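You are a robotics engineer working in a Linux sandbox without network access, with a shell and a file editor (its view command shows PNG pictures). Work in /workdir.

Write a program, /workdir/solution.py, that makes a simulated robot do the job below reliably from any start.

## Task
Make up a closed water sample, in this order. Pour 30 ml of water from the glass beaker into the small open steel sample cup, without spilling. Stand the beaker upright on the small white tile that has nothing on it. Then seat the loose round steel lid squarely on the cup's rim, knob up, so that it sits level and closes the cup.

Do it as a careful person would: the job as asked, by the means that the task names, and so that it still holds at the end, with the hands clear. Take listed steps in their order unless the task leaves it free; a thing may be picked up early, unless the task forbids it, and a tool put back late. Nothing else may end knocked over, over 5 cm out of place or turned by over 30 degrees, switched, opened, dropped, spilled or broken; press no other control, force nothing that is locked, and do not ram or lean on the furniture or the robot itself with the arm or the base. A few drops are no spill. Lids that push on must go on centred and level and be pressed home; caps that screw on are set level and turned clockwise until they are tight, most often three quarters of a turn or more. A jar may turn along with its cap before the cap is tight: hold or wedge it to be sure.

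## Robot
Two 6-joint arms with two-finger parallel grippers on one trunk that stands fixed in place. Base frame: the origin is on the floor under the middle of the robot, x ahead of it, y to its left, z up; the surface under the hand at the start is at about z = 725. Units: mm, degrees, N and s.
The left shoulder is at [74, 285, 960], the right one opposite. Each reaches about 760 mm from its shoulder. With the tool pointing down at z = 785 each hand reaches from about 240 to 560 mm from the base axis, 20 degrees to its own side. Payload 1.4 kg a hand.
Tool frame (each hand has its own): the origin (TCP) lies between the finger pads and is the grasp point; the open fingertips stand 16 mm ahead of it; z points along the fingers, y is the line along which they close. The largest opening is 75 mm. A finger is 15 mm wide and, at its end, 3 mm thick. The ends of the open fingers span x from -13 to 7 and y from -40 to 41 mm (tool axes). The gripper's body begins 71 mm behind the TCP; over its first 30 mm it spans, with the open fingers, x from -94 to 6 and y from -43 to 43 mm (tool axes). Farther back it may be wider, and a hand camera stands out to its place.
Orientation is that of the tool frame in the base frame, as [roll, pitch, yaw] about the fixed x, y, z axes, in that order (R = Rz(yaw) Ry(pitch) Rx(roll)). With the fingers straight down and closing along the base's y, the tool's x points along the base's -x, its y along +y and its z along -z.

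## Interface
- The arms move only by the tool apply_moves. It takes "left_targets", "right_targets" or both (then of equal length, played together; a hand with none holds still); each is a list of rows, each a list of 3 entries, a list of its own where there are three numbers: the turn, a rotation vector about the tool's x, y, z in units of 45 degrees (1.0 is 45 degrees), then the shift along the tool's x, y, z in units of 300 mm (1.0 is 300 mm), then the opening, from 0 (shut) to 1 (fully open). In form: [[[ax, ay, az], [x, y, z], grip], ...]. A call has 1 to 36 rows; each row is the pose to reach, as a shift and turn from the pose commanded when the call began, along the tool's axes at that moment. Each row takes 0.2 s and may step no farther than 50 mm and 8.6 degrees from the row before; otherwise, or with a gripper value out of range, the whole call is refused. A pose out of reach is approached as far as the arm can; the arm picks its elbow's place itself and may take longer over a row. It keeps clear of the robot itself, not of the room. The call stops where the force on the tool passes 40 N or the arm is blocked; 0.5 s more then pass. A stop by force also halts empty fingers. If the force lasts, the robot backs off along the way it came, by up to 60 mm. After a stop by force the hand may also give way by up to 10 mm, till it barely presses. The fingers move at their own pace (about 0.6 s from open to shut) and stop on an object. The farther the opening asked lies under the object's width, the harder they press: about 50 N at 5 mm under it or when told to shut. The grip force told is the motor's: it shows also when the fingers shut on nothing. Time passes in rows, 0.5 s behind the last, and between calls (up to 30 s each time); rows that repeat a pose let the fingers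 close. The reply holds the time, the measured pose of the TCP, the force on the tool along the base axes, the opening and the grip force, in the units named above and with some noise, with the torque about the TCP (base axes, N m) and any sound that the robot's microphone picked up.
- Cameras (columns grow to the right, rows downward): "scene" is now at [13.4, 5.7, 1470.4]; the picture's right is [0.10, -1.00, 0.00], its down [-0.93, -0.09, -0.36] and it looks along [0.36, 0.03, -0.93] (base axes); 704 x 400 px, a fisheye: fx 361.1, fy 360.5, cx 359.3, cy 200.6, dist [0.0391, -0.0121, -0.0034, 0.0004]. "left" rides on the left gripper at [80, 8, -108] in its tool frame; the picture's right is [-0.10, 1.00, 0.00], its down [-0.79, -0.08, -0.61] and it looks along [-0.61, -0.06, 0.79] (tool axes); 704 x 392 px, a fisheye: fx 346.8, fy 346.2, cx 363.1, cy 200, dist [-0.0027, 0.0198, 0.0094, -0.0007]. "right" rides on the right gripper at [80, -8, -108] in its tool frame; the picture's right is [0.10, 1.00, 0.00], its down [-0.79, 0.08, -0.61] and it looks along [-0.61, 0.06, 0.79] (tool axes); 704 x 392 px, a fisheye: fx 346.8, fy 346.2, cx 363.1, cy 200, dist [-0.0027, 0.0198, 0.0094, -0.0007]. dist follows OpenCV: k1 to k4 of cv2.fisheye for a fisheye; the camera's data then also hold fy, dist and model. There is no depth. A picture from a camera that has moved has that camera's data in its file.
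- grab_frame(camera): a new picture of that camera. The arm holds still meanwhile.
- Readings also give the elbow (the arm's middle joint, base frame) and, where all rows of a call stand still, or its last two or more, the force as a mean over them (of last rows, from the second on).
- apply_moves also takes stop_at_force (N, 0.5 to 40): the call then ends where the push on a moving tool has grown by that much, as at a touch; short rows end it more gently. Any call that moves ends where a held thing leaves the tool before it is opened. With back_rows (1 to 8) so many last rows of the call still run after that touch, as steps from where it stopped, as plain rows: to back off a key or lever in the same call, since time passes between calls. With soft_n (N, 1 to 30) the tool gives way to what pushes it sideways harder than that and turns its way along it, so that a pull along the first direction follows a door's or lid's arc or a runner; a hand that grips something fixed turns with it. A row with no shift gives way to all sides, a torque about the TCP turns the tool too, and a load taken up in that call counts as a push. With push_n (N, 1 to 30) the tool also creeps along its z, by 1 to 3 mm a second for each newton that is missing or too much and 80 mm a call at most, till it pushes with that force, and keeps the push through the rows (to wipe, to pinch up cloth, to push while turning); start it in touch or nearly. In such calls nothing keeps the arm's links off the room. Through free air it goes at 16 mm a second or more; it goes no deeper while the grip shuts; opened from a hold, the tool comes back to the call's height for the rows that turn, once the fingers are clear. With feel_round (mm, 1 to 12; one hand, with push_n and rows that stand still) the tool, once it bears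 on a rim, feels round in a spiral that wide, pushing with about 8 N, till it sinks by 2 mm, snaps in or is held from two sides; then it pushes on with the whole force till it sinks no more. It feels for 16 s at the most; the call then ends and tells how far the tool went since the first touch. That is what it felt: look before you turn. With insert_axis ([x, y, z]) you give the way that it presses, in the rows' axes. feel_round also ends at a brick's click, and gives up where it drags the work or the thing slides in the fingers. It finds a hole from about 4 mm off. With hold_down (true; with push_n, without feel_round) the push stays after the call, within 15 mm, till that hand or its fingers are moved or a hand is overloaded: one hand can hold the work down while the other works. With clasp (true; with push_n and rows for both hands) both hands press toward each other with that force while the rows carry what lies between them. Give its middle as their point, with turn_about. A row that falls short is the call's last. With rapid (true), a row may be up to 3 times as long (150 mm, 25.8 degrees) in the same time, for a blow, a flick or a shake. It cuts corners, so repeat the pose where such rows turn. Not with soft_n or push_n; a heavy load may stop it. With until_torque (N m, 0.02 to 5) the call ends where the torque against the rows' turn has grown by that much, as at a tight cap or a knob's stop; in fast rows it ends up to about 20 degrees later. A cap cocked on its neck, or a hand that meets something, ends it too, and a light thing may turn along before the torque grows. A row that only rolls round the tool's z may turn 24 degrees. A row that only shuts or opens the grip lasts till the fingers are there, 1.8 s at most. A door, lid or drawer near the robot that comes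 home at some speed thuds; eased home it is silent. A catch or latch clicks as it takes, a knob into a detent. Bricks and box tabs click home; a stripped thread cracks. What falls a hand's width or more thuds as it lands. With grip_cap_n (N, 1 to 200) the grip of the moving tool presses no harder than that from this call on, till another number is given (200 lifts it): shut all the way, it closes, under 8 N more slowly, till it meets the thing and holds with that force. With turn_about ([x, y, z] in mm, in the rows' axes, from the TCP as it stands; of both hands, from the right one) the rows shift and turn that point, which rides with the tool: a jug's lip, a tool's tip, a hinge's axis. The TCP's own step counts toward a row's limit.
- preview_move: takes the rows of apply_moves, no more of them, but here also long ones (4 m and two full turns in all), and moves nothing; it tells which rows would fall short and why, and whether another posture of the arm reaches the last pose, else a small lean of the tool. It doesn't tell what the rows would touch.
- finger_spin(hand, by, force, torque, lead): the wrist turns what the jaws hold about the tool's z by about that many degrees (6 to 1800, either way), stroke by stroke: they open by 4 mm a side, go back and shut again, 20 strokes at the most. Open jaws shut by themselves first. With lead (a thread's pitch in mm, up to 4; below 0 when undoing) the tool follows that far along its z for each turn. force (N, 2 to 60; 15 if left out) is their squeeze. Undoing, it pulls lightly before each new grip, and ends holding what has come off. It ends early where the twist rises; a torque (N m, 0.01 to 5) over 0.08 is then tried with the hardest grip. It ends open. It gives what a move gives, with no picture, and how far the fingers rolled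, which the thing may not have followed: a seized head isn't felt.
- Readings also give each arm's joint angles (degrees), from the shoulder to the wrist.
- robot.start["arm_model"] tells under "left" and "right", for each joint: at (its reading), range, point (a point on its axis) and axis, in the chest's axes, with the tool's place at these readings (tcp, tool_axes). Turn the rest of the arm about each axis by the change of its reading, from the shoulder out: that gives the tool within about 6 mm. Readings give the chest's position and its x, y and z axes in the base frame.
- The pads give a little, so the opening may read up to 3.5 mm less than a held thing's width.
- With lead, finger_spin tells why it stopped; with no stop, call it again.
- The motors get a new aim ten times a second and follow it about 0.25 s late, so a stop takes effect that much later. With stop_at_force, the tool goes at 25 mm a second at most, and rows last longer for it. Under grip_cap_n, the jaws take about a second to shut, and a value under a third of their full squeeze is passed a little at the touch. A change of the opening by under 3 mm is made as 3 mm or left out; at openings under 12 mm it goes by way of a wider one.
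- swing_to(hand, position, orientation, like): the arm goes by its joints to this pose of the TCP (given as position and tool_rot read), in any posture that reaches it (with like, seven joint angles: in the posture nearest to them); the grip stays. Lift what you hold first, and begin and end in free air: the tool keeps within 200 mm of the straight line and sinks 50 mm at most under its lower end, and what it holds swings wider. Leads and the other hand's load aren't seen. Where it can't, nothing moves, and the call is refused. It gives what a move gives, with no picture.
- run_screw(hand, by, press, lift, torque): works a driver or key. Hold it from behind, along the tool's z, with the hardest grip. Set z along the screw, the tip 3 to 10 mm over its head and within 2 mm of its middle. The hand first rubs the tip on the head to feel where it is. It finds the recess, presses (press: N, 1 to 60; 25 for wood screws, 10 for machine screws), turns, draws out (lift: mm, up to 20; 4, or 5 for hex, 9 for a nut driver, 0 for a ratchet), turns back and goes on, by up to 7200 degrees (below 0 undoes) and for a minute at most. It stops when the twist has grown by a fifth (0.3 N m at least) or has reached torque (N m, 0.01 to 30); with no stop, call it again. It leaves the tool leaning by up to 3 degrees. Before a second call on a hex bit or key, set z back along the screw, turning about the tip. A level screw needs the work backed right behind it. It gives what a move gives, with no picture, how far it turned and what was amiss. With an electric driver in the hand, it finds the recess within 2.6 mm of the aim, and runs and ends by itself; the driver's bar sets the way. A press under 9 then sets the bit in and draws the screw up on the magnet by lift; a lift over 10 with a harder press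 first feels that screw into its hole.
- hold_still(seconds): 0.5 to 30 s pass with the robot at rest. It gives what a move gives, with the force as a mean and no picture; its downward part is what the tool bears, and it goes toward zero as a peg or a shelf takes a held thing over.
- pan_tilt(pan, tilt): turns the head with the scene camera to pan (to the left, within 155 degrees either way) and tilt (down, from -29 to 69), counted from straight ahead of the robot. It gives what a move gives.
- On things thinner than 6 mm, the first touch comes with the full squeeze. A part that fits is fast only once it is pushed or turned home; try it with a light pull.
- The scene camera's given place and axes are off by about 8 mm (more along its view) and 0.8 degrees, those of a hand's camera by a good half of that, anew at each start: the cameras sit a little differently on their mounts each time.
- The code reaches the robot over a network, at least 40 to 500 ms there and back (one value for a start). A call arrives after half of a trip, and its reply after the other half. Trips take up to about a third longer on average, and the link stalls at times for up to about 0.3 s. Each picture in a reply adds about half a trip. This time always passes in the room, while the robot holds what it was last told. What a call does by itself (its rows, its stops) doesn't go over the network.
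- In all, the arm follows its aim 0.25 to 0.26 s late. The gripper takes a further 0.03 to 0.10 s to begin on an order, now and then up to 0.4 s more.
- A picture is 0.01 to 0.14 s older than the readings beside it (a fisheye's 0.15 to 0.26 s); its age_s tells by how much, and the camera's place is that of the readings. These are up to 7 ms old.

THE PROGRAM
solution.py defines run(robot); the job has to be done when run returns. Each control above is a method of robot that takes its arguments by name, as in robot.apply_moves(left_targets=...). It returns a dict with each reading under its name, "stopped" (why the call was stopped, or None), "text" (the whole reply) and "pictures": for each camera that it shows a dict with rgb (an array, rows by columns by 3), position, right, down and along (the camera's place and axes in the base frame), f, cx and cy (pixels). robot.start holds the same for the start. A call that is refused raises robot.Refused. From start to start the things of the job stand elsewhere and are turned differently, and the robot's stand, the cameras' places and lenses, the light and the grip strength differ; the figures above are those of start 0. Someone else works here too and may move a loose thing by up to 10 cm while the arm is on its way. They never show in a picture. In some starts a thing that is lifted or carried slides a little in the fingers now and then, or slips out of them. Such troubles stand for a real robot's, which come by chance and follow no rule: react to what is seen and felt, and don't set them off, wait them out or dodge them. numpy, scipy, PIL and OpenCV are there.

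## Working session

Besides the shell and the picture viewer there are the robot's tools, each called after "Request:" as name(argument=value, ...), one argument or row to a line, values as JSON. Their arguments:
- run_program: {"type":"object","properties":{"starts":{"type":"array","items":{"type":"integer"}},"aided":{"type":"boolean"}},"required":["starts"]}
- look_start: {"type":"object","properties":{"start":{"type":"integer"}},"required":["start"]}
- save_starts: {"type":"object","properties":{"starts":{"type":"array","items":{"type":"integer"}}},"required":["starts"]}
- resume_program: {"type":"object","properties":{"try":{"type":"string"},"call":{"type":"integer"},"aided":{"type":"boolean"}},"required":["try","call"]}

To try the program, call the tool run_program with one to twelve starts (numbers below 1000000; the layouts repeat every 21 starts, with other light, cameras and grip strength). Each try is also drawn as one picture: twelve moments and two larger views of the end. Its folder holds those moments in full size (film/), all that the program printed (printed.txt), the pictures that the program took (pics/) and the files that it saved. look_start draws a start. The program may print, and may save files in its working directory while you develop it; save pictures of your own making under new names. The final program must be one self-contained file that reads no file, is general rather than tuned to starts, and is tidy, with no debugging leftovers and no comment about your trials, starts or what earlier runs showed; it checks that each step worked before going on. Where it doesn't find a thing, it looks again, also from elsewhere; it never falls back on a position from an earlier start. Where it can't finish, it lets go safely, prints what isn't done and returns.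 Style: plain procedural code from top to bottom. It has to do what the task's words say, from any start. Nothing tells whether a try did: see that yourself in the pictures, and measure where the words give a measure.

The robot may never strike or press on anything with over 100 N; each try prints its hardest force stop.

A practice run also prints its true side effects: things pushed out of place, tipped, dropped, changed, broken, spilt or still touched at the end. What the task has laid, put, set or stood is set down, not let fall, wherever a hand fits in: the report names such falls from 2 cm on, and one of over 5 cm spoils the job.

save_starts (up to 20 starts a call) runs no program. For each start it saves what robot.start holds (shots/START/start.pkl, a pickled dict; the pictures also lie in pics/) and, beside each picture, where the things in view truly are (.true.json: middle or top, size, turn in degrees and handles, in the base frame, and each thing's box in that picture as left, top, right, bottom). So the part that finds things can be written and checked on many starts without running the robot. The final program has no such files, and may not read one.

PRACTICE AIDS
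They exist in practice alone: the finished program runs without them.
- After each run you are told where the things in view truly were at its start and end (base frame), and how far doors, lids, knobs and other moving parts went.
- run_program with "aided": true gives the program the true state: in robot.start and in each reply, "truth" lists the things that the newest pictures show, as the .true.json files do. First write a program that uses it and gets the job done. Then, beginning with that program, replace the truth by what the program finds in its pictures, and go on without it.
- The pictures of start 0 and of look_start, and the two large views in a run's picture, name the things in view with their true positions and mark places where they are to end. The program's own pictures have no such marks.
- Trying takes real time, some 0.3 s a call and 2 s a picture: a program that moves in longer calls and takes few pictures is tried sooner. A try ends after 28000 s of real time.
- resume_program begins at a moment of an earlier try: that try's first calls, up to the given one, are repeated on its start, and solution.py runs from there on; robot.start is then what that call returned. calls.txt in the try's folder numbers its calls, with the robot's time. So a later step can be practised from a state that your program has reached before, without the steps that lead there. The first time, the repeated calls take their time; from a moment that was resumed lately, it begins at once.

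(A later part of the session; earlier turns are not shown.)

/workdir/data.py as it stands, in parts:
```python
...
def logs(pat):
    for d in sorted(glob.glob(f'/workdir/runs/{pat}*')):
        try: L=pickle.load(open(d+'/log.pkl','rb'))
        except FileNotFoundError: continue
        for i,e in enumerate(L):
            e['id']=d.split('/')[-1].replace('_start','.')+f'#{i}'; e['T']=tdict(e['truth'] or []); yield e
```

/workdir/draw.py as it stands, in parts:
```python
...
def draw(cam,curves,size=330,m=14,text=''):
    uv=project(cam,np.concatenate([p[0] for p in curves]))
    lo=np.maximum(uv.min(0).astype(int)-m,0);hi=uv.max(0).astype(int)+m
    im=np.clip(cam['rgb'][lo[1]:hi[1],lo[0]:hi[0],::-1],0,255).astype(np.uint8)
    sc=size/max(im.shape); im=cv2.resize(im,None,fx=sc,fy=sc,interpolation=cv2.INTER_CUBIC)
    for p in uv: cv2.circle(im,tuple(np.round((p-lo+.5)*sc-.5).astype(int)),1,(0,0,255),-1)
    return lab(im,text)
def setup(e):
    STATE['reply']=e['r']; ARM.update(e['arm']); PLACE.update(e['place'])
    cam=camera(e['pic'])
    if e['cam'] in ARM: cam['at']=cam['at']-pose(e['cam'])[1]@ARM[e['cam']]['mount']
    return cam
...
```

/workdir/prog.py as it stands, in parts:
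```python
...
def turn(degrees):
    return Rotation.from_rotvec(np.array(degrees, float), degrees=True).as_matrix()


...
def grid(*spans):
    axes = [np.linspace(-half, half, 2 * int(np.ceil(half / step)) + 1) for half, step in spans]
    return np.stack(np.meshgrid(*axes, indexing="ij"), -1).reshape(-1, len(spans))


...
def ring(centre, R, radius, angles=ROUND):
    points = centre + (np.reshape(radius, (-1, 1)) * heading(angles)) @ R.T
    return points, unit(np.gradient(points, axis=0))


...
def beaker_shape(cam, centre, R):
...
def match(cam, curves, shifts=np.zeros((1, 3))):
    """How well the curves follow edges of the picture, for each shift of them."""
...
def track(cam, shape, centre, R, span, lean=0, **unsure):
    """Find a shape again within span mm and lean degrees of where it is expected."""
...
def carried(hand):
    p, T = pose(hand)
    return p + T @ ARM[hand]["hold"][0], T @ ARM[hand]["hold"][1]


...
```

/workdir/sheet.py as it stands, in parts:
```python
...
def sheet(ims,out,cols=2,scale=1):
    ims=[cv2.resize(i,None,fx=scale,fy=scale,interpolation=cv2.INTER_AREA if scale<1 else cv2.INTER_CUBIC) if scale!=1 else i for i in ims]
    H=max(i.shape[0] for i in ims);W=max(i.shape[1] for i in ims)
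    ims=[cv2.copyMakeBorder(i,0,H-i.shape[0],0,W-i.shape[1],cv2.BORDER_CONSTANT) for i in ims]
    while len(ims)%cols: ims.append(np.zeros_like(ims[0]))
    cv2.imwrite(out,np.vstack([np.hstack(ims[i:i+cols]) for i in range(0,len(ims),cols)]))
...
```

```bash
cd /workdir; cat wrap.py; cat sheet.py; cat draw.py; cat data.py
```

```text
import sys; sys.path.insert(0,'/workdir')
import pickle, traceback, time, numpy as np
import prog
np.set_printoptions(precision=1,suppress=True,linewidth=200)
MAIN=None
NAMES={'lab beaker':'beaker','steel sample cup':'cup','flat cup lid':'lid','small white tile':'tile'}
class Proxy:
    def __init__(s,r):
        s.r=r; s.start=r.start; s.Refused=r.Refused; s.log=[]; s.last=r.start; s.f=open('notes.txt','w'); s.n=0; s.seen={}
    def note(s,*a):
        print(*[round(float(x),1) if isinstance(x,(float,np.floating)) else x for x in a],file=s.f,flush=True)
        if s.log: s.log[-1]['notes'].append(a)
    def changed(s,t):
        v=(t['centre'],t['tilt'],t['yaw']); c=s.seen.get(t['name'])!=v; s.seen[t['name']]=v; return c
    def __getattr__(s,name):
        def call(**k):
            r=getattr(s.r,name)(**k); s.n+=1
            if name=='grab_frame':
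                c=k['camera']; fr=sys._getframe(2)
                s.log.append(dict(tag=fr.f_code.co_name,cam=c,pic=r['pictures'][c],r={k:v for k,v in s.last.items() if k!='pictures'},truth=r.get('truth'),notes=[],
                    arm=pickle.loads(pickle.dumps(prog.ARM)),place=dict(prog.PLACE),view=dict(fr.f_locals.get('view',{})),poured=prog.STATE.get('poured'),
                    loc={k:v for k,v in fr.f_locals.items() if isinstance(v,(int,float,str,np.ndarray,tuple,np.floating))}))
                t=' '.join(f"{NAMES[t['name']]}={t['centre']}/{t['tilt']}/{t['yaw']:.0f}" for t in (r.get('truth') or []) if t['name'] in NAMES and s.changed(t)).replace('.0','').replace(', ',',')
                print(f"#{len(s.log)-1} call {s.n} t={s.last['time']} {c} {fr.f_code.co_name} | {t}",file=s.f,flush=True)
            elif name!='preview_move': s.last=r
            return r
        return call
def run(robot):
    p=Proxy(robot); prog.note=p.note; t=time.time()
    try: (MAIN or prog.run)(p)
    except Exception: traceback.print_exc(limit=-3,file=sys.stdout)
    finally:
        pickle.dump(p.log,open('log.pkl','wb')); print('real %.0f s'%(time.time()-t))
import cv2,numpy as np,pickle,sys,glob
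def sheet(ims,out,cols=2,scale=1):
    ims=[cv2.resize(i,None,fx=scale,fy=scale,interpolation=cv2.INTER_AREA if scale<1 else cv2.INTER_CUBIC) if scale!=1 else i for i in ims]
    H=max(i.shape[0] for i in ims);W=max(i.shape[1] for i in ims)
    ims=[cv2.copyMakeBorder(i,0,H-i.shape[0],0,W-i.shape[1],cv2.BORDER_CONSTANT) for i in ims]
    while len(ims)%cols: ims.append(np.zeros_like(ims[0]))
    cv2.imwrite(out,np.vstack([np.hstack(ims[i:i+cols]) for i in range(0,len(ims),cols)]))
def lab(im,t):
    im=np.ascontiguousarray(im); cv2.putText(im,t,(4,14),0,.45,(0,255,255),1); return im
if __name__=='__main__':
    d=glob.glob(f'/workdir/runs/{sys.argv[1]}*')[0]
    L=pickle.load(open(d+'/log.pkl','rb'))
    sel=sys.argv[2] if len(sys.argv)>2 else 'True'
    crop=eval(sys.argv[5]) if len(sys.argv)>5 else None
    ims=[]
    for i,e in enumerate(L):
        if eval(sel,dict(i=i,cam=e['cam'],tag=e['tag'])):
            im=e['pic']['rgb'][:,:,::-1]
            if crop: im=im[crop[1]:crop[3],crop[0]:crop[2]]
            sc=float(sys.argv[4]) if len(sys.argv)>4 else 1
            im=cv2.resize(np.ascontiguousarray(im),None,fx=sc,fy=sc,interpolation=cv2.INTER_AREA if sc<1 else cv2.INTER_CUBIC)
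            ims.append(lab(im,f"{i} {e['cam']} {e['tag']}"))
    sheet(ims,'/workdir/view/s.png',int(sys.argv[3]) if len(sys.argv)>3 else 2)
from prog import *
from sheet import sheet,lab
def draw(cam,curves,size=330,m=14,text=''):
    uv=project(cam,np.concatenate([p[0] for p in curves]))
    lo=np.maximum(uv.min(0).astype(int)-m,0);hi=uv.max(0).astype(int)+m
    im=np.clip(cam['rgb'][lo[1]:hi[1],lo[0]:hi[0],::-1],0,255).astype(np.uint8)
    sc=size/max(im.shape); im=cv2.resize(im,None,fx=sc,fy=sc,interpolation=cv2.INTER_CUBIC)
    for p in uv: cv2.circle(im,tuple(np.round((p-lo+.5)*sc-.5).astype(int)),1,(0,0,255),-1)
    return lab(im,text)
def setup(e):
    STATE['reply']=e['r']; ARM.update(e['arm']); PLACE.update(e['place'])
    cam=camera(e['pic'])
    if e['cam'] in ARM: cam['at']=cam['at']-pose(e['cam'])[1]@ARM[e['cam']]['mount']
    return cam
np.set_printoptions(precision=1,suppress=True,linewidth=200)
import pickle,glob,json,numpy as np
NAMES={'lab beaker':'beaker','steel sample cup':'cup','flat cup lid':'lid','small white tile':'tile'}
def tdict(things):
    out={}
    for t in things:
        if t['name'] in NAMES: out.setdefault(NAMES[t['name']],t)
    return out
def starts():
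    for s in range(41):
        d=pickle.load(open(f'/workdir/shots/{s}/start.pkl','rb'))
        for c in ('scene','left','right'):
            yield dict(id=f's{s}{c[0]}',cam=c,tag='start',pic=d['pictures'][c],r=d,T=tdict(json.load(open(f'/workdir/shots/{s}/pics/000_{c}.true.json'))['things']))
def logs(pat):
    for d in sorted(glob.glob(f'/workdir/runs/{pat}*')):
        try: L=pickle.load(open(d+'/log.pkl','rb'))
        except FileNotFoundError: continue
        for i,e in enumerate(L):
            e['id']=d.split('/')[-1].replace('_start','.')+f'#{i}'; e['T']=tdict(e['truth'] or []); yield e
```

```bash
cd /workdir; sed -n 283,548p prog.py
```

```text
    """A bonus for the signs beyond its outline that this is the thing: bench around it, and its shine inside."""
    around = project(cam, ring(at_height(centre, 10), LEVEL, 70)[0])[None]
    heights = (10, 50, 90) if kind == "beaker" else (HEIGHT[kind],)
    inside = np.concatenate([ring(at_height(centre, h), LEVEL, np.resize([10, 15, 20], 48))[0] for h in heights])
    paler = sample(cam["light"], project(cam, inside)[None]) - np.median(sample(cam["light"], around))
    low, middle, spread = np.percentile(paler, 20), np.median(paler), paler.std()
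    shine = dict(lid=low > 0.2, cup=low < 0.2 < spread, beaker=0.05 < middle < 0.4 and spread < 0.24)[kind]
    bench = np.median(sample(cam["blue"], around)) > 0.15 * np.percentile(cam["blue"], 90)
    return 0.1 * bench + 0.1 * shine + 0.1 * (bench and shine)


def find_tile(cam, centre, half, yaws):
    """The plainest white oblong of the tile's size within half (x, y) of centre: its place, turn and score."""
    mm = 4
    points = centre + grid((half[0] + 140, mm), (half[1] + 140, mm), (0, 1))
    points = points.reshape(len(np.unique(points[:, 0])), -1, 3)
    light, blue = (sample(cam[layer], project(cam, points)) for layer in ("light", "blue"))
    bench = blue > 0.5 * np.percentile(blue, 90)
    white = ~bench & (light > np.median(light[bench]) + 0.5)
    plain = white & (np.hypot(*np.gradient(light)) < 0.06)
    offsets = grid((140, mm), (140, mm), (0, 1))
    found = []
    for yaw in yaws:
        out = (np.abs(offsets @ turn(yaw * UP))[:, :2] - TILE_HALF).max(1).reshape(71, 71)
        inner, border = out < -8, (out > 4) & (out < 20)
        score = (cv2.filter2D(np.float32(plain) - bench, -1, inner / inner.sum())
                 + cv2.filter2D(np.float32(bench) - white, -1, border / border.sum()))[35:-35, 35:-35]
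        found.append((points[35:-35, 35:-35].reshape(-1, 3)[score.argmax()], turn(yaw * UP), score.max()))
    return best(found)


def find_spout(cam, centre, R):
    """R turned so that its x axis points to the beaker's spout, by the evidence of this and earlier pictures."""
    angles = np.arange(0, 360, 2.0)
    score = np.array([match(cam, rim_shape(cam, centre, R @ turn(a * UP), angles))[0] for a in angles])
    votes = STATE["spout votes"] + score - score.mean()
    note('spout', wrap(angles[score.argmax()]), 'sum', wrap(angles[votes.argmax()]), 'margin %.3f' % (votes.max() - votes[np.abs(wrap(angles - angles[votes.argmax()])) > 25].max()))  #DEV
    STATE["spout votes"] = np.roll(votes, -votes.argmax())
    return R @ turn(angles[votes.argmax()] * UP)


def water_in_cup(cam, known):
    """The amount in the cup, read off the water's edge on the far wall at or above the known amount; or None."""
    depths = max(3.5, known / ML_PER_MM - 1.5) + np.arange(-1.25, 12, 0.25)
    around = heading(azimuth(PLACE["cup"] - cam["at"]) + np.linspace(-55, 55, 56))
    wall = at_height(PLACE["cup"], CUP_FLOOR) + CUP_IN * around + depths[:, None, None] * UP
    ray = cam["at"] - wall
    mouth = wall + ray * (PLACE["cup"][2] - wall[..., 2:]) / ray[..., 2:]
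    visible = (np.linalg.norm(mouth - PLACE["cup"], axis=-1) < CUP_IN - 1.5)[:-10]
    grey = cv2.blur(sample(cam["soft"], project(cam, wall)).mean(-1), (1, 3))
    paler = np.tanh((grey[2:-8] - grey[8:-2]) / 8)
    score = (paler * visible).sum(1) / (visible.sum(1) + 5)
    top = score >= 0.85 * score.max()
    top &= np.abs(np.arange(len(score)) - score.argmax()) < 6
    note('   water %.1f ml score %.2f' % (depths[5:-5][top].mean() * ML_PER_MM if top.any() else -1, score.max()))  #DEV
    return depths[5:-5][top].mean() * ML_PER_MM if score.max() > 0.4 else None


def levelled(cam, seen, R, place):
    """The camera in the frame in which a thing seen there and turned by R stands upright at place."""
    Q = between(R[:, 2], UP)
    return dict(cam, at=place + Q @ (cam["at"] - seen), R=Q @ cam["R"])


# ---------------------------------------------------------------- arms

def pose(hand):
    reply = STATE["reply"]
    return (np.array(reply[hand + "_position"], float),
            Rotation.from_euler("xyz", reply[hand + "_tool_rot"], degrees=True).as_matrix())


def width(hand):
    return STATE["reply"][hand + "_gripper_width"]


def rows(hand, poses):
    """Rows that take the measured pose to these poses; the command keeps its lead over the reading."""
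    p0, R0 = pose(hand)
    arm = ARM[hand]
    return {hand + "_targets": [[(turn_of(R0.T @ R) / 45).tolist(), (arm["aim"].T @ (p - p0) / 300).tolist(),
                                 arm["grip"]] for p, R in poses]}


def reachable(hand, poses):
    return "every row is in reach" in STATE["robot"].preview_move(**rows(hand, poses))["text"]


def first_reachable(hand, poses):
    for p, R in poses:
        if reachable(hand, [(p, R)]):
            return p, R
    raise Trouble(f"the {hand} arm can't reach a place to look from")


def play(hand, poses, **options):
    R0 = pose(hand)[1]
    reply = STATE["reply"] = STATE["robot"].apply_moves(**rows(hand, poses), **options)
    aim = ARM[hand]["aim"] @ R0.T @ (pose(hand)[1] if reply["stopped"] else poses[-1][1])
    ARM[hand]["aim"] = Rotation.from_matrix(aim).as_matrix()
    if reply["stopped"] and not options:
        raise Trouble(f"the {hand} arm was stopped: {reply['stopped']}")


def path(start, poses, step):
    """Poses at most step mm, or a fifth as many degrees, apart."""
    dense = []
    for (p0, R0), (p1, R1) in zip([start, *poses], poses):
        spin = turn_of(R0.T @ R1)
        n = int(max(norm(p1 - p0), 5 * norm(spin)) / step) + 1
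        dense += [(p0 + (p1 - p0) * i / n, R0 @ turn(spin * i / n)) for i in range(1, n + 1)]
    return dense


def move(hand, *poses, step=25, tries=0, within=1.0):
    """Go through the poses, then correct the soft arm's lag up to tries times, till it reads within so many mm."""
    p, R = poses[-1]
    while poses:
        poses = path(pose(hand), poses, step)
        play(hand, poses[:36])
        poses = poses[36:]
    for _ in range(tries):
        here, turned = pose(hand)
        if max(norm(p - here), 2.5 * norm(turn_of(turned.T @ R))) < within:
            break
        play(hand, path((here, turned), [(p, R)], min(step, 10))[:36])
    note('   move', hand, p, 'err', p - pose(hand)[0], turn_of(R @ pose(hand)[1].T), 'F', STATE['reply'][hand + '_force'], 'w', width(hand))  #DEV


def set_grip(hand, opening):
    ARM[hand]["grip"] = opening
    play(hand, [pose(hand)] * 4)


def press_down(hand, seconds, **options):
    """Let the hand sink till what it holds bears on something."""
    p = pose(hand)[0]  #DEV
    play(hand, [pose(hand)] * int(5 * seconds), insert_axis=(ARM[hand]["aim"].T @ -UP).tolist(), **options)
    note('press', pose(hand)[0] - p, STATE['reply'][hand + '_force'], STATE['reply']['stopped'], STATE['reply']['text'].split('head pan')[-1][-330:].replace('\n', ' '))  #DEV


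def wait(seconds):
    STATE["reply"] = STATE["robot"].hold_still(seconds=seconds)


def look(name):
    cam = camera(STATE["robot"].grab_frame(camera=name)["pictures"][name])
    if name in ARM:
        cam["at"] = cam["at"] - pose(name)[1] @ ARM[name]["mount"]
    return cam


def calibrate(hand):
    """Learn how the camera sits on its mount from where it shows the open fingers."""
    p, R = pose(hand)
    seen, _, quality = track(look(hand), finger_shape, p, R, 16, tilt=0.01)
    note('mount', hand, R.T @ (seen - p), '%.2f' % quality)  #DEV
    if quality > ARM[hand]["mount quality"]:
        ARM[hand].update({"mount": ARM[hand]["mount"] + R.T @ (seen - p), "mount quality": quality})


def park(hand):
    """Lift the hand and take it to its own side, out of the head camera's view; a held beaker stays upright."""
    p, R = pose(hand)
    if hand == "left" and ARM[hand]["hold"]:
        rest = hand_for(ARM[hand]["hold"], *stand_pose(ARM[hand]["hold"], np.array([380, 330, BENCH]), 0, 90))
        move(hand, (at_height(p, 145), R), rest, step=15)
    else:
        move(hand, (p + max(0, BENCH + 190 - p[2]) * UP, R), (np.array(PARK[hand]), pointing(0, 90)))


def radial(hand, point):
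    return azimuth(point - SHOULDER[hand])


# ---------------------------------------------------------------- finding things

def survey(*kinds):
    """Find the things with the head camera, turning the head for another look while one is in doubt."""
    middle, scores = np.array([470.0, -60.0, BENCH]), dict.fromkeys(kinds, 0)
    for pan, tilt in ((0, 62), (25, 55), (-25, 55)):
        doubtful = [kind for kind in kinds if scores[kind] < SURE[kind]]
        if not doubtful:
            break
        STATE["reply"] = STATE["robot"].pan_tilt(pan=pan, tilt=tilt)
        cam = look("scene")
        for kind in doubtful:
            if kind == "tile":
                centre, R, score = find_tile(cam, middle + TILE_H * UP, (300, 400), range(0, 180, 3))
            else:
                found = peaks(cam, SHAPE[kind], middle + HEIGHT[kind] * UP, grid((300, 100), (450, 100), (0, 1)),
                              grid((50, 2.5), (50, 2.5), (0, 1)))
                centre, R, score = best((c, LEVEL, s + looks_like(cam, kind, c)) for c, s in found)
            note('survey', kind, centre, '%.2f' % score)  #DEV
            if score > scores[kind]:
                scores[kind], PLACE[kind], YAW[kind] = score, centre, azimuth(R[:, 0])
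    missing = [kind for kind in kinds if scores[kind] < 0.8 * SURE[kind]]
    if missing:
        raise Trouble("can't find the " + " and the ".join(missing))


def find(cam, kind):
    """Fit the thing in a hand's picture, within 15 cm of where it was last seen; None if it isn't there."""
    if kind == "tile":
        centre, R, score = find_tile(cam, PLACE[kind], (130, 130), YAW[kind] + np.arange(-30, 31, 3))
        centre, R, quality = fit(cam, tile_shape, centre, R, spin=5, reaches=(12, 8, 5, 3, 2, 2))
    else:
        shape = rim_shape if kind == "beaker" else SHAPE[kind]
        found = peaks(cam, shape, PLACE[kind], grid((120, 60), (120, 60), (0, 1)), grid((30, 1.5), (30, 1.5), (24, 8)))
        others = [PLACE[other] for other in ("beaker", "cup", "lid") if other != kind]
        found = [c for c, _ in found if min(norm((c - other)[:2]) for other in others) > 45 or norm(c - PLACE[kind]) < 30]
        centre, R, quality = best(track(cam, shape, c, LEVEL, 5, 4) for c in found[:3])
    note('find', kind, centre, turn_of(between(UP, R[:, 2])), '%.2f' % quality)  #DEV
    if quality < 0.35:
        return None
    PLACE[kind], YAW[kind] = at_height(centre, HEIGHT[kind]), azimuth(R[:, 0])
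    return centre, R


def follow(cam, kind, centre, R, span, lean=0, **unsure):
    """Track a thing that should be close to where it was."""
    centre, R, quality = track(cam, SHAPE[kind], centre, R, span, lean, **unsure)
    note('  follow', kind, centre, turn_of(between(UP, R[:, 2])), '%.2f' % quality)  #DEV
    if quality < 0.22:
        raise Trouble(f"the {kind} isn't where it was")
    return centre, R


def hover(hand, place, side, pitches):
    """Bring the hand's camera over a place."""
    toward, sight = radial(hand, place) + side, LENS[hand] + 210 * unit(np.array([-0.4, 0, 1]))
    turns = [pointing(toward + by, pitch) for pitch in pitches for by in (0, -35, 35)]
    move(hand, first_reachable(hand, [(place - R @ sight, R) for R in turns]))
    if ARM[hand]["mount quality"] < 0.6:
        calibrate(hand)


def look_down(hand, kind, pitches):
    """Fit the thing from above; look again if it has been moved, and from elsewhere if it doesn't show."""
    for side in (0, 0, 30, -30):
        expected = PLACE[kind]
        hover(hand, expected, side, pitches)
        found = find(look(hand), kind)
        if found and norm(PLACE[kind] - expected) < 45:
            return found
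    raise Trouble(f"the {hand} camera doesn't show the {kind}")


def watch(kind, point, sides, distance):
    """Put the right camera aslant over the point, at the first azimuth that the arm reaches, and fit the thing."""
    views = [(point + distance * (0.74 * heading(side) + 0.67 * UP), pointing(side + 180 - by, pitch))
             for side in sides for by, pitch in ((55, 67), (48, 60))]
    move("right", first_reachable("right", [(eye - R @ LENS["right"], R) for eye, R in views]), tries=1, within=5)
    for _ in range(2):
        wait(1)
        found = find(look("right"), kind)
        if found:
            return dict(kind=kind, seen=found[0], R=found[1])
    raise Trouble(f"the right camera doesn't show the {kind}")


# ---------------------------------------------------------------- holding
# A hold is a held thing's pose in the tool frame.

def hold_of(hand_pose, centre, R):
    p, T = hand_pose
```

```bash
cd /workdir; ls runs; ls runs/018*; cat runs/018*/notes.txt | grep -E "TILT|RESULT|SEAT|TROUBLE|press|hold |find|way|grasp|spout" | cut -c1-220
```

```text
003_start0
004_start8
005_start8
006_start8
007_start10
007_start14
008_start14
009_start21
009_start22
009_start23
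009_start24
009_start25
009_start26
010_start0
011_start0
012_start3
014_start3
015_start3
016_start12
017_start12
018_start3
calls.txt
film
film.png
log.pkl
notes.txt
pics
printed.txt
solution.py
find beaker [395.5  52.1 816.2] [ 1.  -0.4  0. ] 0.64
spout -48.0 sum -48.0 margin 0.057
spout 6.0 sum 6.0 margin 0.175
spout 16.0 sum -2.0 margin 0.211
grasp -51.4 35 spout -44.0
#13 call 50 t=65.3 left check_hold | beaker=[397,39,857]/0/139
hold [-34.7  -0.4 -29.5] [ 2.1 -1.3 -5.7] [-0.3 -4.6 -0. ] 68.0
way -43.3 -118 side -35.0
find cup [338.5 -78.1 760.5] [ 0.5 -4.7  0. ] 0.86
#15 call 59 t=79.0 left check_hold | 
hold [-37.3  -0.5 -27.6] [-2.5 -0.1  1.9] [ 0.4  2.4 -0. ] 68.0
spout 8.0 sum 4.0 margin 0.319
spout 8.0 sum 6.0 margin 0.261
TILT 48 poured 0.0 lip off [ 0.3 -0.4 -0.4]
TILT 49.5 poured 0.0 lip off [ 1.6 -1.6  0.9]
TILT 51.0 poured 0.0 lip off [-0.3 -0.9 -0.7]
TILT 52.5 poured 0.0 lip off [-0.1 -0.2 -1.1]
TILT 54.0 poured 0.0 lip off [ 0.5  0.7 -0.2]
TILT 55.5 poured 0.0 lip off [ 0.6  0.6 -0.1]
TILT 57.0 poured 0.0 lip off [ 0.7 -0.2  0.8]
TILT 58.5 poured 0.0 lip off [-1.  -0.8 -0.3]
TILT 60.0 poured 0.0 lip off [-0.  -0.7  0.9]
TILT 61.5 poured 0.0 lip off [ 0.4  0.6 -0.8]
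TILT 63.0 poured 0.0 lip off [ 0.8 -1.3 -0.7]
TILT 64.5 poured 0.0 lip off [ 0.2 -1.   0.7]
TILT 66.0 poured 0.0 lip off [-0.4  0.6  0. ]
TILT 67.5 poured 0.0 lip off [ 0.9 -0.8 -2. ]
TILT 69.0 poured 7.9 lip off [ 0.5  0.6 -0.6]
TILT 69.4 poured 8.7 lip off [-0.6 -0.  -0.1]
TILT 70.7 poured 14.2 lip off [ 0.3 -1.   0.9]
TILT 71.0 poured 18.2 lip off [-0.7 -0.3  0.5]
TILT 71.2 poured 21.9 lip off [-0.3 -0.6  0.2]
TILT 71.4 poured 24.2 lip off [ 0.2  0.3 -0.5]
TILT 71.6 poured 25.6 lip off [ 0.3  0.5 -0.2]
TILT 71.8 poured 25.6 lip off [ 0.1  0.4 -0.5]
TILT 72.2 poured 27.1 lip off [0.3 0.  0.8]
TILT 72.4 poured 30.0 lip off [ 0.2 -0.2 -0.2]
RESULT 32.9
#44 call 117 t=141.8 left check_hold | beaker=[365,-27,862]/5/105
hold [-36.8  -2.1 -27.6] [ 0.5 -1.6  0.1] [ 0.8 -0.3  0. ] 68.0
find tile [ 532.5 -113.4  734.5] [-1.8 -3.2  0. ] 0.61
press [ 5.3 -4.3 -6.9] [-5.0, 3.0, 2.6] None , tilt: [-24.9, 55.1]
find lid [ 458.5 -261.4  734.6] [-1.5 -3.9  0. ] 0.83
TROUBLE the lid isn't where it was
find lid [ 530.1 -253.2  734.7] [-1.5 -4.2  0. ] 0.84
#60 call 184 t=236.2 right check_hold | lid=[523,-258,837]/1/71
hold [ 7.2  0.2 27.5] [ 1.  -0.   2.6] [ 0.3  0.4 -0. ] 9.8
#61 call 188 t=241.8 right check_hold | lid=[331,-95,844]/4/105
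hold [ 7.3 -0.1 28. ] [ 0.1 -0.3  0.5] [ 0.2  0.  -0. ] 9.8
find cup [338.1 -65.5 775.7] [ 1.  -3.6  0. ] 0.77
press [-2.4  6.3 -6.9] [-2.7, -5.4, 8.3] None , tilt: [-0.1, 61.9]
SEAT lean 0.6 off [0.7 4.3 3.2]
```

```bash
cd /workdir; sed -n 548,648p prog.py
```

```text
    p, T = hand_pose
    return T.T @ (centre - p), T.T @ R


def hand_for(hold, centre, R):
    T = R @ hold[1].T
    return centre - T @ hold[0], T


def carried(hand):
    p, T = pose(hand)
    return p + T @ ARM[hand]["hold"][0], T @ ARM[hand]["hold"][1]


def gripping(hand):
    return HELD_WIDTH[hand][0] < width(hand) < HELD_WIDTH[hand][1] and ARM[hand]["grip"] == 0


def check_hold(hand):
    """See how the thing now sits in the fingers."""
    if not gripping(hand):
        raise Trouble(f"the {HELD[hand]} isn't in the fingers")
    new = hold_of(pose(hand), *follow(look(hand), HELD[hand], *carried(hand), 12, 4))
    note('hold', new[0], new[0] - ARM[hand]['hold'][0], turn_of(ARM[hand]['hold'][1].T @ new[1]), width(hand))  #DEV
    ARM[hand]["hold"] = new


def pick_up(hand, centre, R, height):
    set_grip(hand, 0)
    if not gripping(hand):
        raise Trouble(f"the fingers didn't close on the {HELD[hand]}")
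    p, T = pose(hand)
    ARM[hand].update(hold=hold_of((p, T), centre, R), origin=(p, T))
    move(hand, (p + height * UP, T), step=10, tries=2, within=4)
    check_hold(hand)


def let_go(hand, away):
    set_grip(hand, 1)
    ARM[hand]["hold"] = None
    p, T = pose(hand)
    move(hand, (p + away, T), step=7)


# ---------------------------------------------------------------- the beaker

def spout_side(hold):
    """The spout's azimuth, counted from the way the fingers point."""
    return -azimuth(hold[1].T[:, 2])


def grasp_pose(centre, R, toward, pitch, back=0, up=0):
    Q = between(UP, R[:, 2])
    return centre + Q @ ((up - 43) * UP - (back + 1) * heading(toward)), Q @ pointing(toward, pitch)


def pour_pose(way, tilt, clear=0):
    """The beaker's pose with its lip over the middle of the cup, as low as its wall allows; or drawn clear of that."""
    lip, toward = way
    R = turn(tilt * heading(toward + 90)) @ turn((toward - lip) * UP)
    above = np.interp(tilt, [0, 20, 40, 50, 60, 70, 90], [115, 100, 52, 38, 28, 22, 17])
    place = PLACE["cup"] + (above + clear) * UP - (2 + clear) * heading(toward)
    return place - R @ (rim_radius(lip) * heading(lip)), R


def stand_pose(hold, spot, toward, gap):
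    return spot + (BEAKER_H + gap) * UP, turn((toward + spout_side(hold)) * UP)


def lip_sides(spout):
    """Where the water may leave the rim, best first: at the spout or well away from it, clear of the lower finger."""
    sides = [side for side in (-35, -45, -25, -55) if abs(wrap(side - spout)) > 40] + [spout] * bool(-60 < spout < -15)
    return sorted(sides, key=lambda side: abs(side + 33))


def plan_pour(hold):
    """Choose the lip and an azimuth to pour toward that lets the right camera look into the cup."""
    spout = spout_side(hold)
    for side in lip_sides(spout):
        for toward in (-118, -128, -138, -105):
            way = wrap(side - spout), toward
            if reachable("left", [hand_for(hold, *pour_pose(way, *step)) for step in ((0, 25), (40, 25), (55, 0), (80, 0))]):
                return way
    return None


def plan_stand(hold):
    """Choose a spot well inside the tile that the arm reaches, and the azimuth to come from."""
    axes = turn(YAW["tile"] * UP)[:, :2]
    near = -np.sign(unit(PLACE["tile"] - SHOULDER["left"]) @ axes)
    for part in (0.2, 0.6, 1.0):
        spot = PLACE["tile"] + axes @ (part * near * (TILE_HALF - BEAKER_R - 12))
        toward = radial("left", spot)
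        poses = [stand_pose(hold, spot + 10 * heading(toward), toward, gap) for gap in (45, 0)]
        if reachable("left", [hand_for(hold, *p) for p in poses]):
            return spot, toward
    return None


def plan_grasp(centre, R):
    """Choose a grasp that keeps the fingers off the spout and allows both the pour and the way to the tile."""
```

```bash
cd /workdir; python3 sheet.py 018 "cam=='right' and 28<=i<=43" 4 1.6 "(250,90,490,300)"; cat runs/018*/printed.txt; cat runs/018*/calls.txt | sed -n 60,125p | cut -c1-100
```

```text
close_cup: the lid isn't where it was
Done: 33 ml in the closed cup, the beaker on the tile.
real 758 s
60 85.7 s apply_moves
61 86.0 s grab_frame
62 89.9 s apply_moves
63 90.1 s grab_frame
64 92.4 s apply_moves
65 92.6 s grab_frame
66 94.2 s apply_moves
67 94.5 s grab_frame
68 96.1 s apply_moves
69 96.4 s grab_frame
70 97.8 s apply_moves
71 98.0 s grab_frame
72 99.6 s apply_moves
73 99.9 s grab_frame
74 101.3 s apply_moves
75 101.6 s grab_frame
76 103.0 s apply_moves
77 103.3 s grab_frame
78 104.6 s apply_moves
79 104.8 s grab_frame
80 106.2 s apply_moves
81 106.5 s grab_frame
82 107.9 s apply_moves
83 108.1 s grab_frame
84 109.4 s apply_moves
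85 109.8 s grab_frame
86 111.2 s apply_moves
87 111.4 s grab_frame
88 113.0 s apply_moves
89 113.2 s grab_frame
90 114.6 s apply_moves
91 114.8 s grab_frame
92 116.2 s apply_moves
93 116.6 s grab_frame
94 117.8 s apply_moves
95 118.0 s grab_frame
96 119.4 s apply_moves
97 119.6 s grab_frame
98 120.8 s apply_moves
99 121.1 s grab_frame
100 122.3 s apply_moves
101 122.5 s grab_frame
102 123.8 s apply_moves
103 124.1 s grab_frame
104 125.3 s apply_moves
105 125.5 s grab_frame
106 126.7 s apply_moves
107 127.0 s grab_frame
108 128.1 s apply_moves
109 128.3 s grab_frame
110 129.5 s apply_moves
111 129.8 s grab_frame
112 132.2 s apply_moves
113 135.0 s hold_still
114 135.2 s grab_frame
115 141.8 s apply_moves
116 142.1 s grab_frame
117 142.8 s grab_frame
118 145.1 s apply_moves
119 146.4 s apply_moves
120 146.7 s preview_move
121 150.4 s apply_moves
122 152.2 s hold_still
123 152.5 s grab_frame
124 153.1 s preview_move
125 157.1 s apply_moves
```

View /workdir/view/s.png

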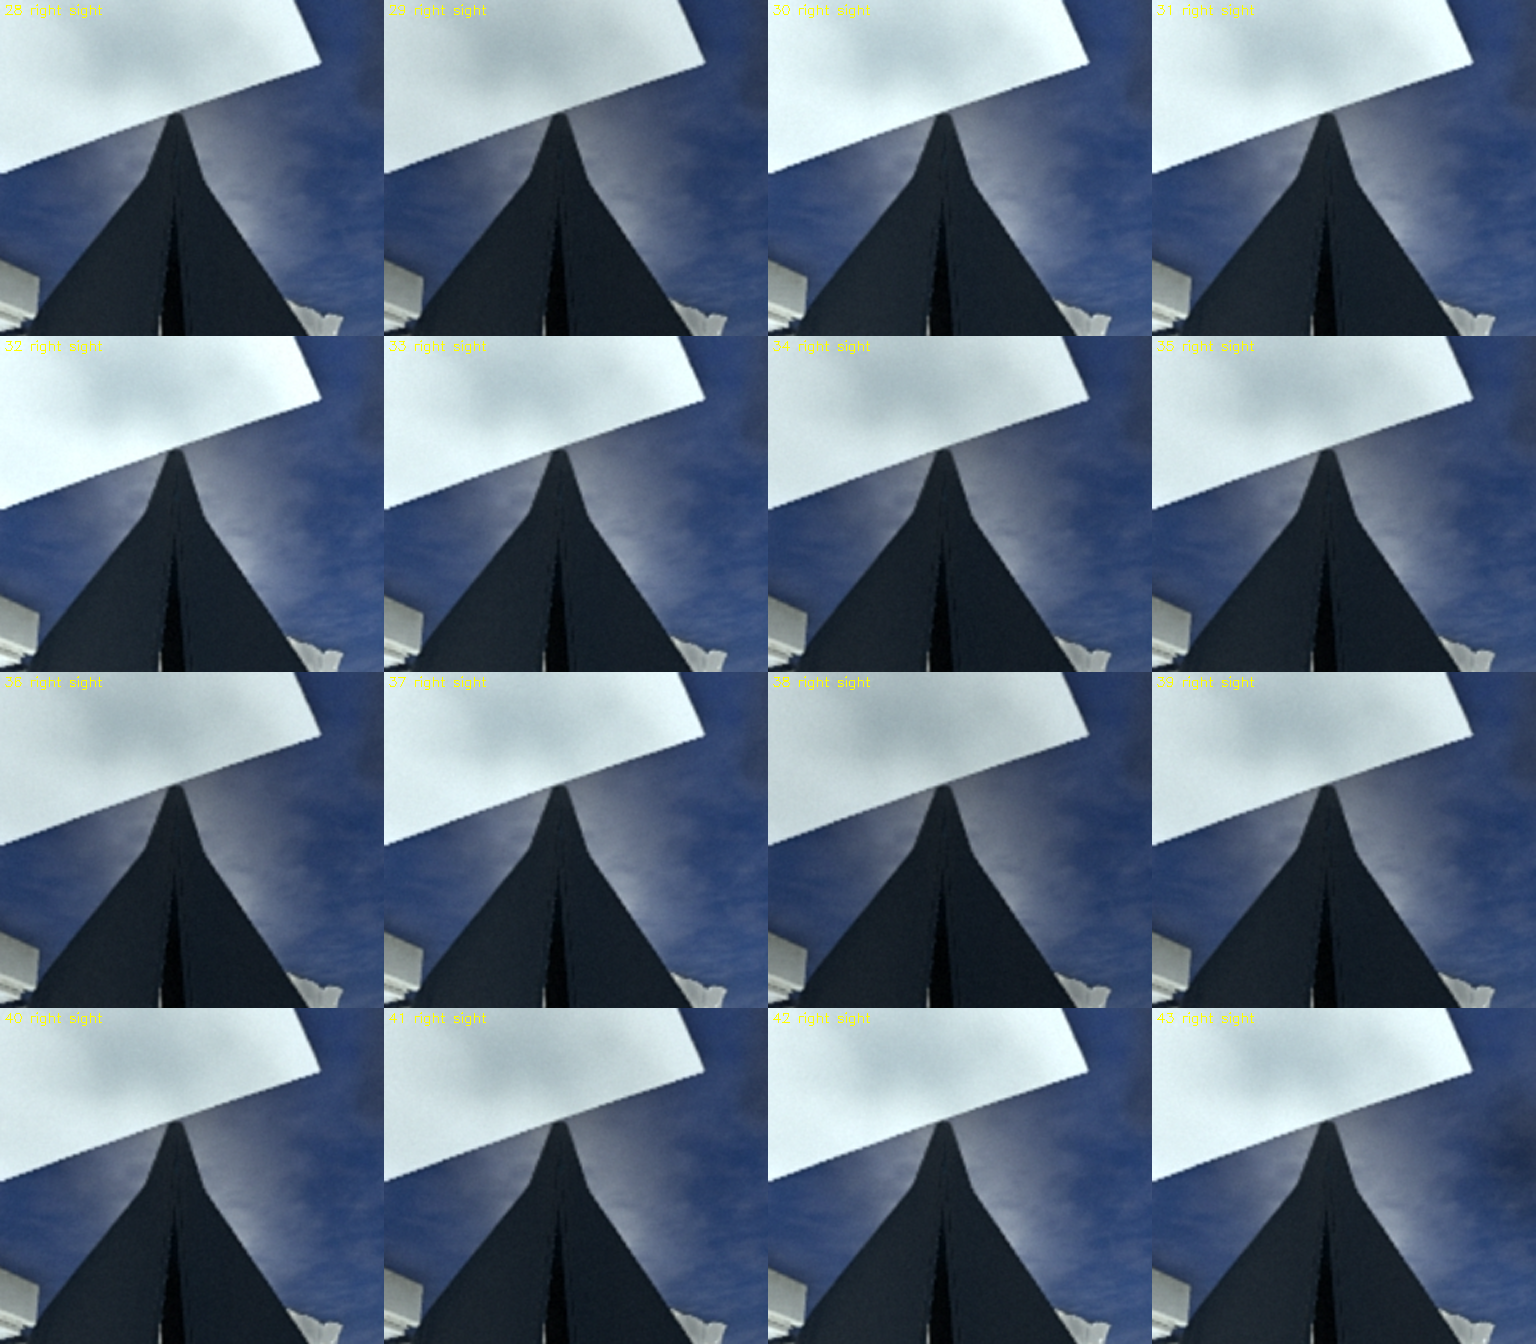

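```bash
cd /workdir; python3 sheet.py 018 "i in (36,15,44,42)" 2 1
```

```text
(no output)
```

View /workdir/view/s.png

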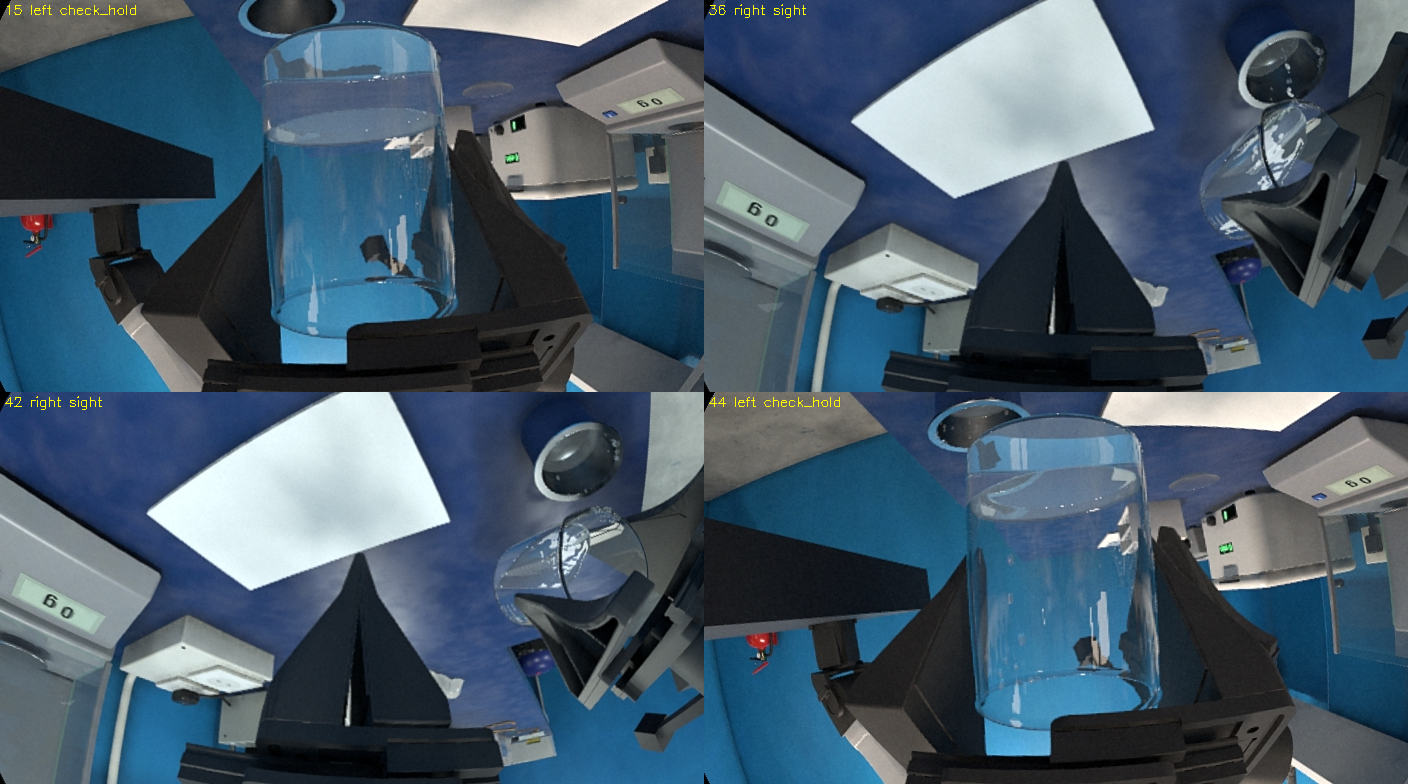

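```bash
cd /workdir; python3 sheet.py 018 "cam=='right' and 29<=i<=43" 5 2.2 "(500,0,660,170)"
```

```text
(no output)
```

View /workdir/view/s.png

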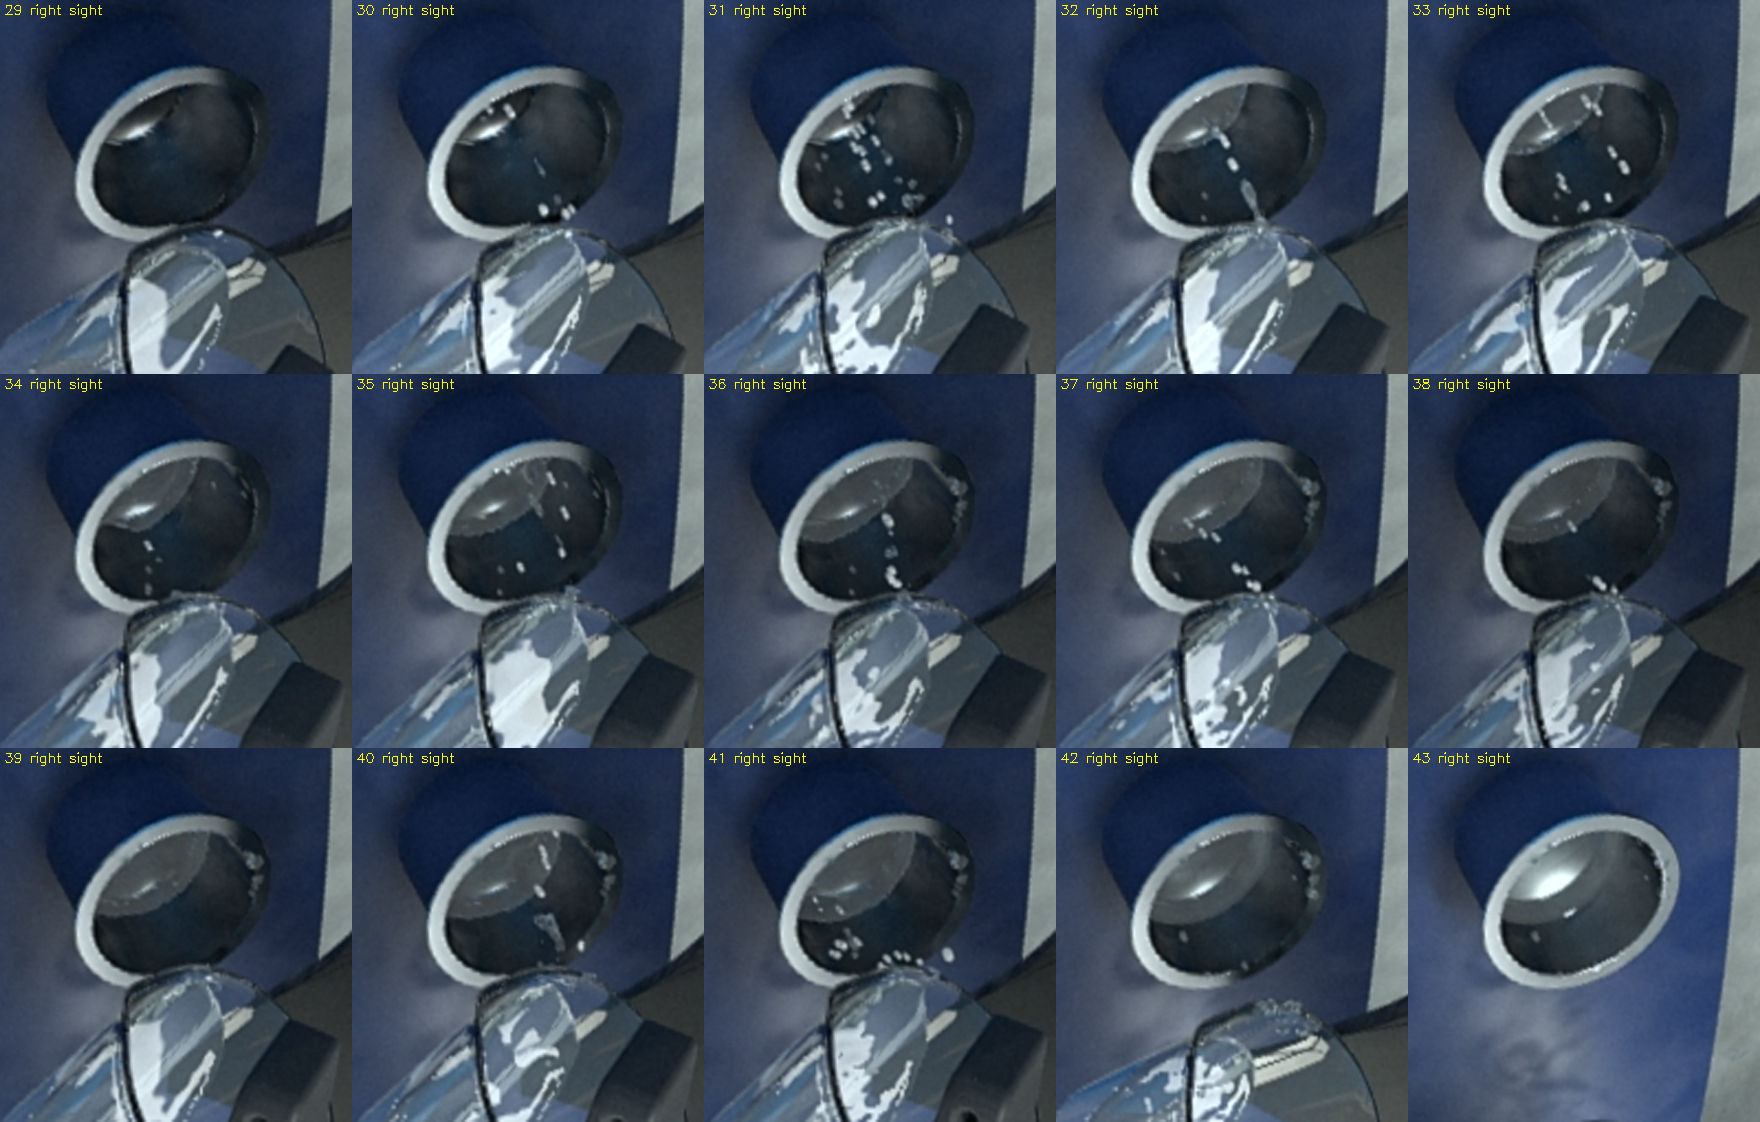

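```bash
cd /workdir; cat > t_vol.py <<'EOF'
import sys
from draw import *
from data import *
ims=[]
for pat in sys.argv[1:]:
  for e in logs(pat):
    if e['cam']=='left' and e['tag']=='check_hold':
        cam=setup(e)
        c,R,q=track(cam,beaker_shape,*carried('left'),12,4)
        best_=[]
        for h in np.arange(15,60,0.25):
            for tl in grid((6,1),(6,1),(0,1)):
                Q=R@turn(tl)
                cur=[(*ring(c-(95-h)*R[:,2],Q,32.9),'step')]
                best_.append((match(cam,cur)[0],h,tl))
        best_.sort(key=lambda x:-x[0])
        s,h,tl=best_[0]
        print(e['id'],'q %.2f'%q,'h',h,'score %.2f'%s,tl,[(round(b[0],2),b[1]) for b in best_[1:6]], e['poured'])
        cur=[(*ring(c-(95-h)*R[:,2],R@turn(tl),32.9),'step')]+beaker_shape(cam,c,R)[1:2]
        ims.append(draw(cam,cur,600,text=e['id']))
sheet(ims,'view/s.png',3)
EOF
python3 t_vol.py 018
```

```text
018.3#13 q 0.42 h 29.5 score 0.46 [0. 1. 0.] [(np.float32(0.45), np.float64(29.75)), (np.float32(0.43), np.float64(29.25)), (np.float32(0.43), np.float64(29.5)), (np.float32(0.43), np.float64(29.25)), (np.float32(0.43), np.float64(29.5))] 0
018.3#15 q 0.45 h 28.5 score 0.44 [-2.  1.  0.] [(np.float32(0.42), np.float64(28.25)), (np.float32(0.41), np.float64(28.75)), (np.float32(0.4), np.float64(28.5)), (np.float32(0.4), np.float64(28.75)), (np.float32(0.4), np.float64(28.25))] 0
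018.3#44 q 0.46 h 18.75 score 0.42 [-6.  1.  0.] [(np.float32(0.4), np.float64(19.0)), (np.float32(0.39), np.float64(19.0)), (np.float32(0.38), np.float64(18.75)), (np.float32(0.38), np.float64(19.0)), (np.float32(0.37), np.float64(18.5))] 32.92830887429014
```

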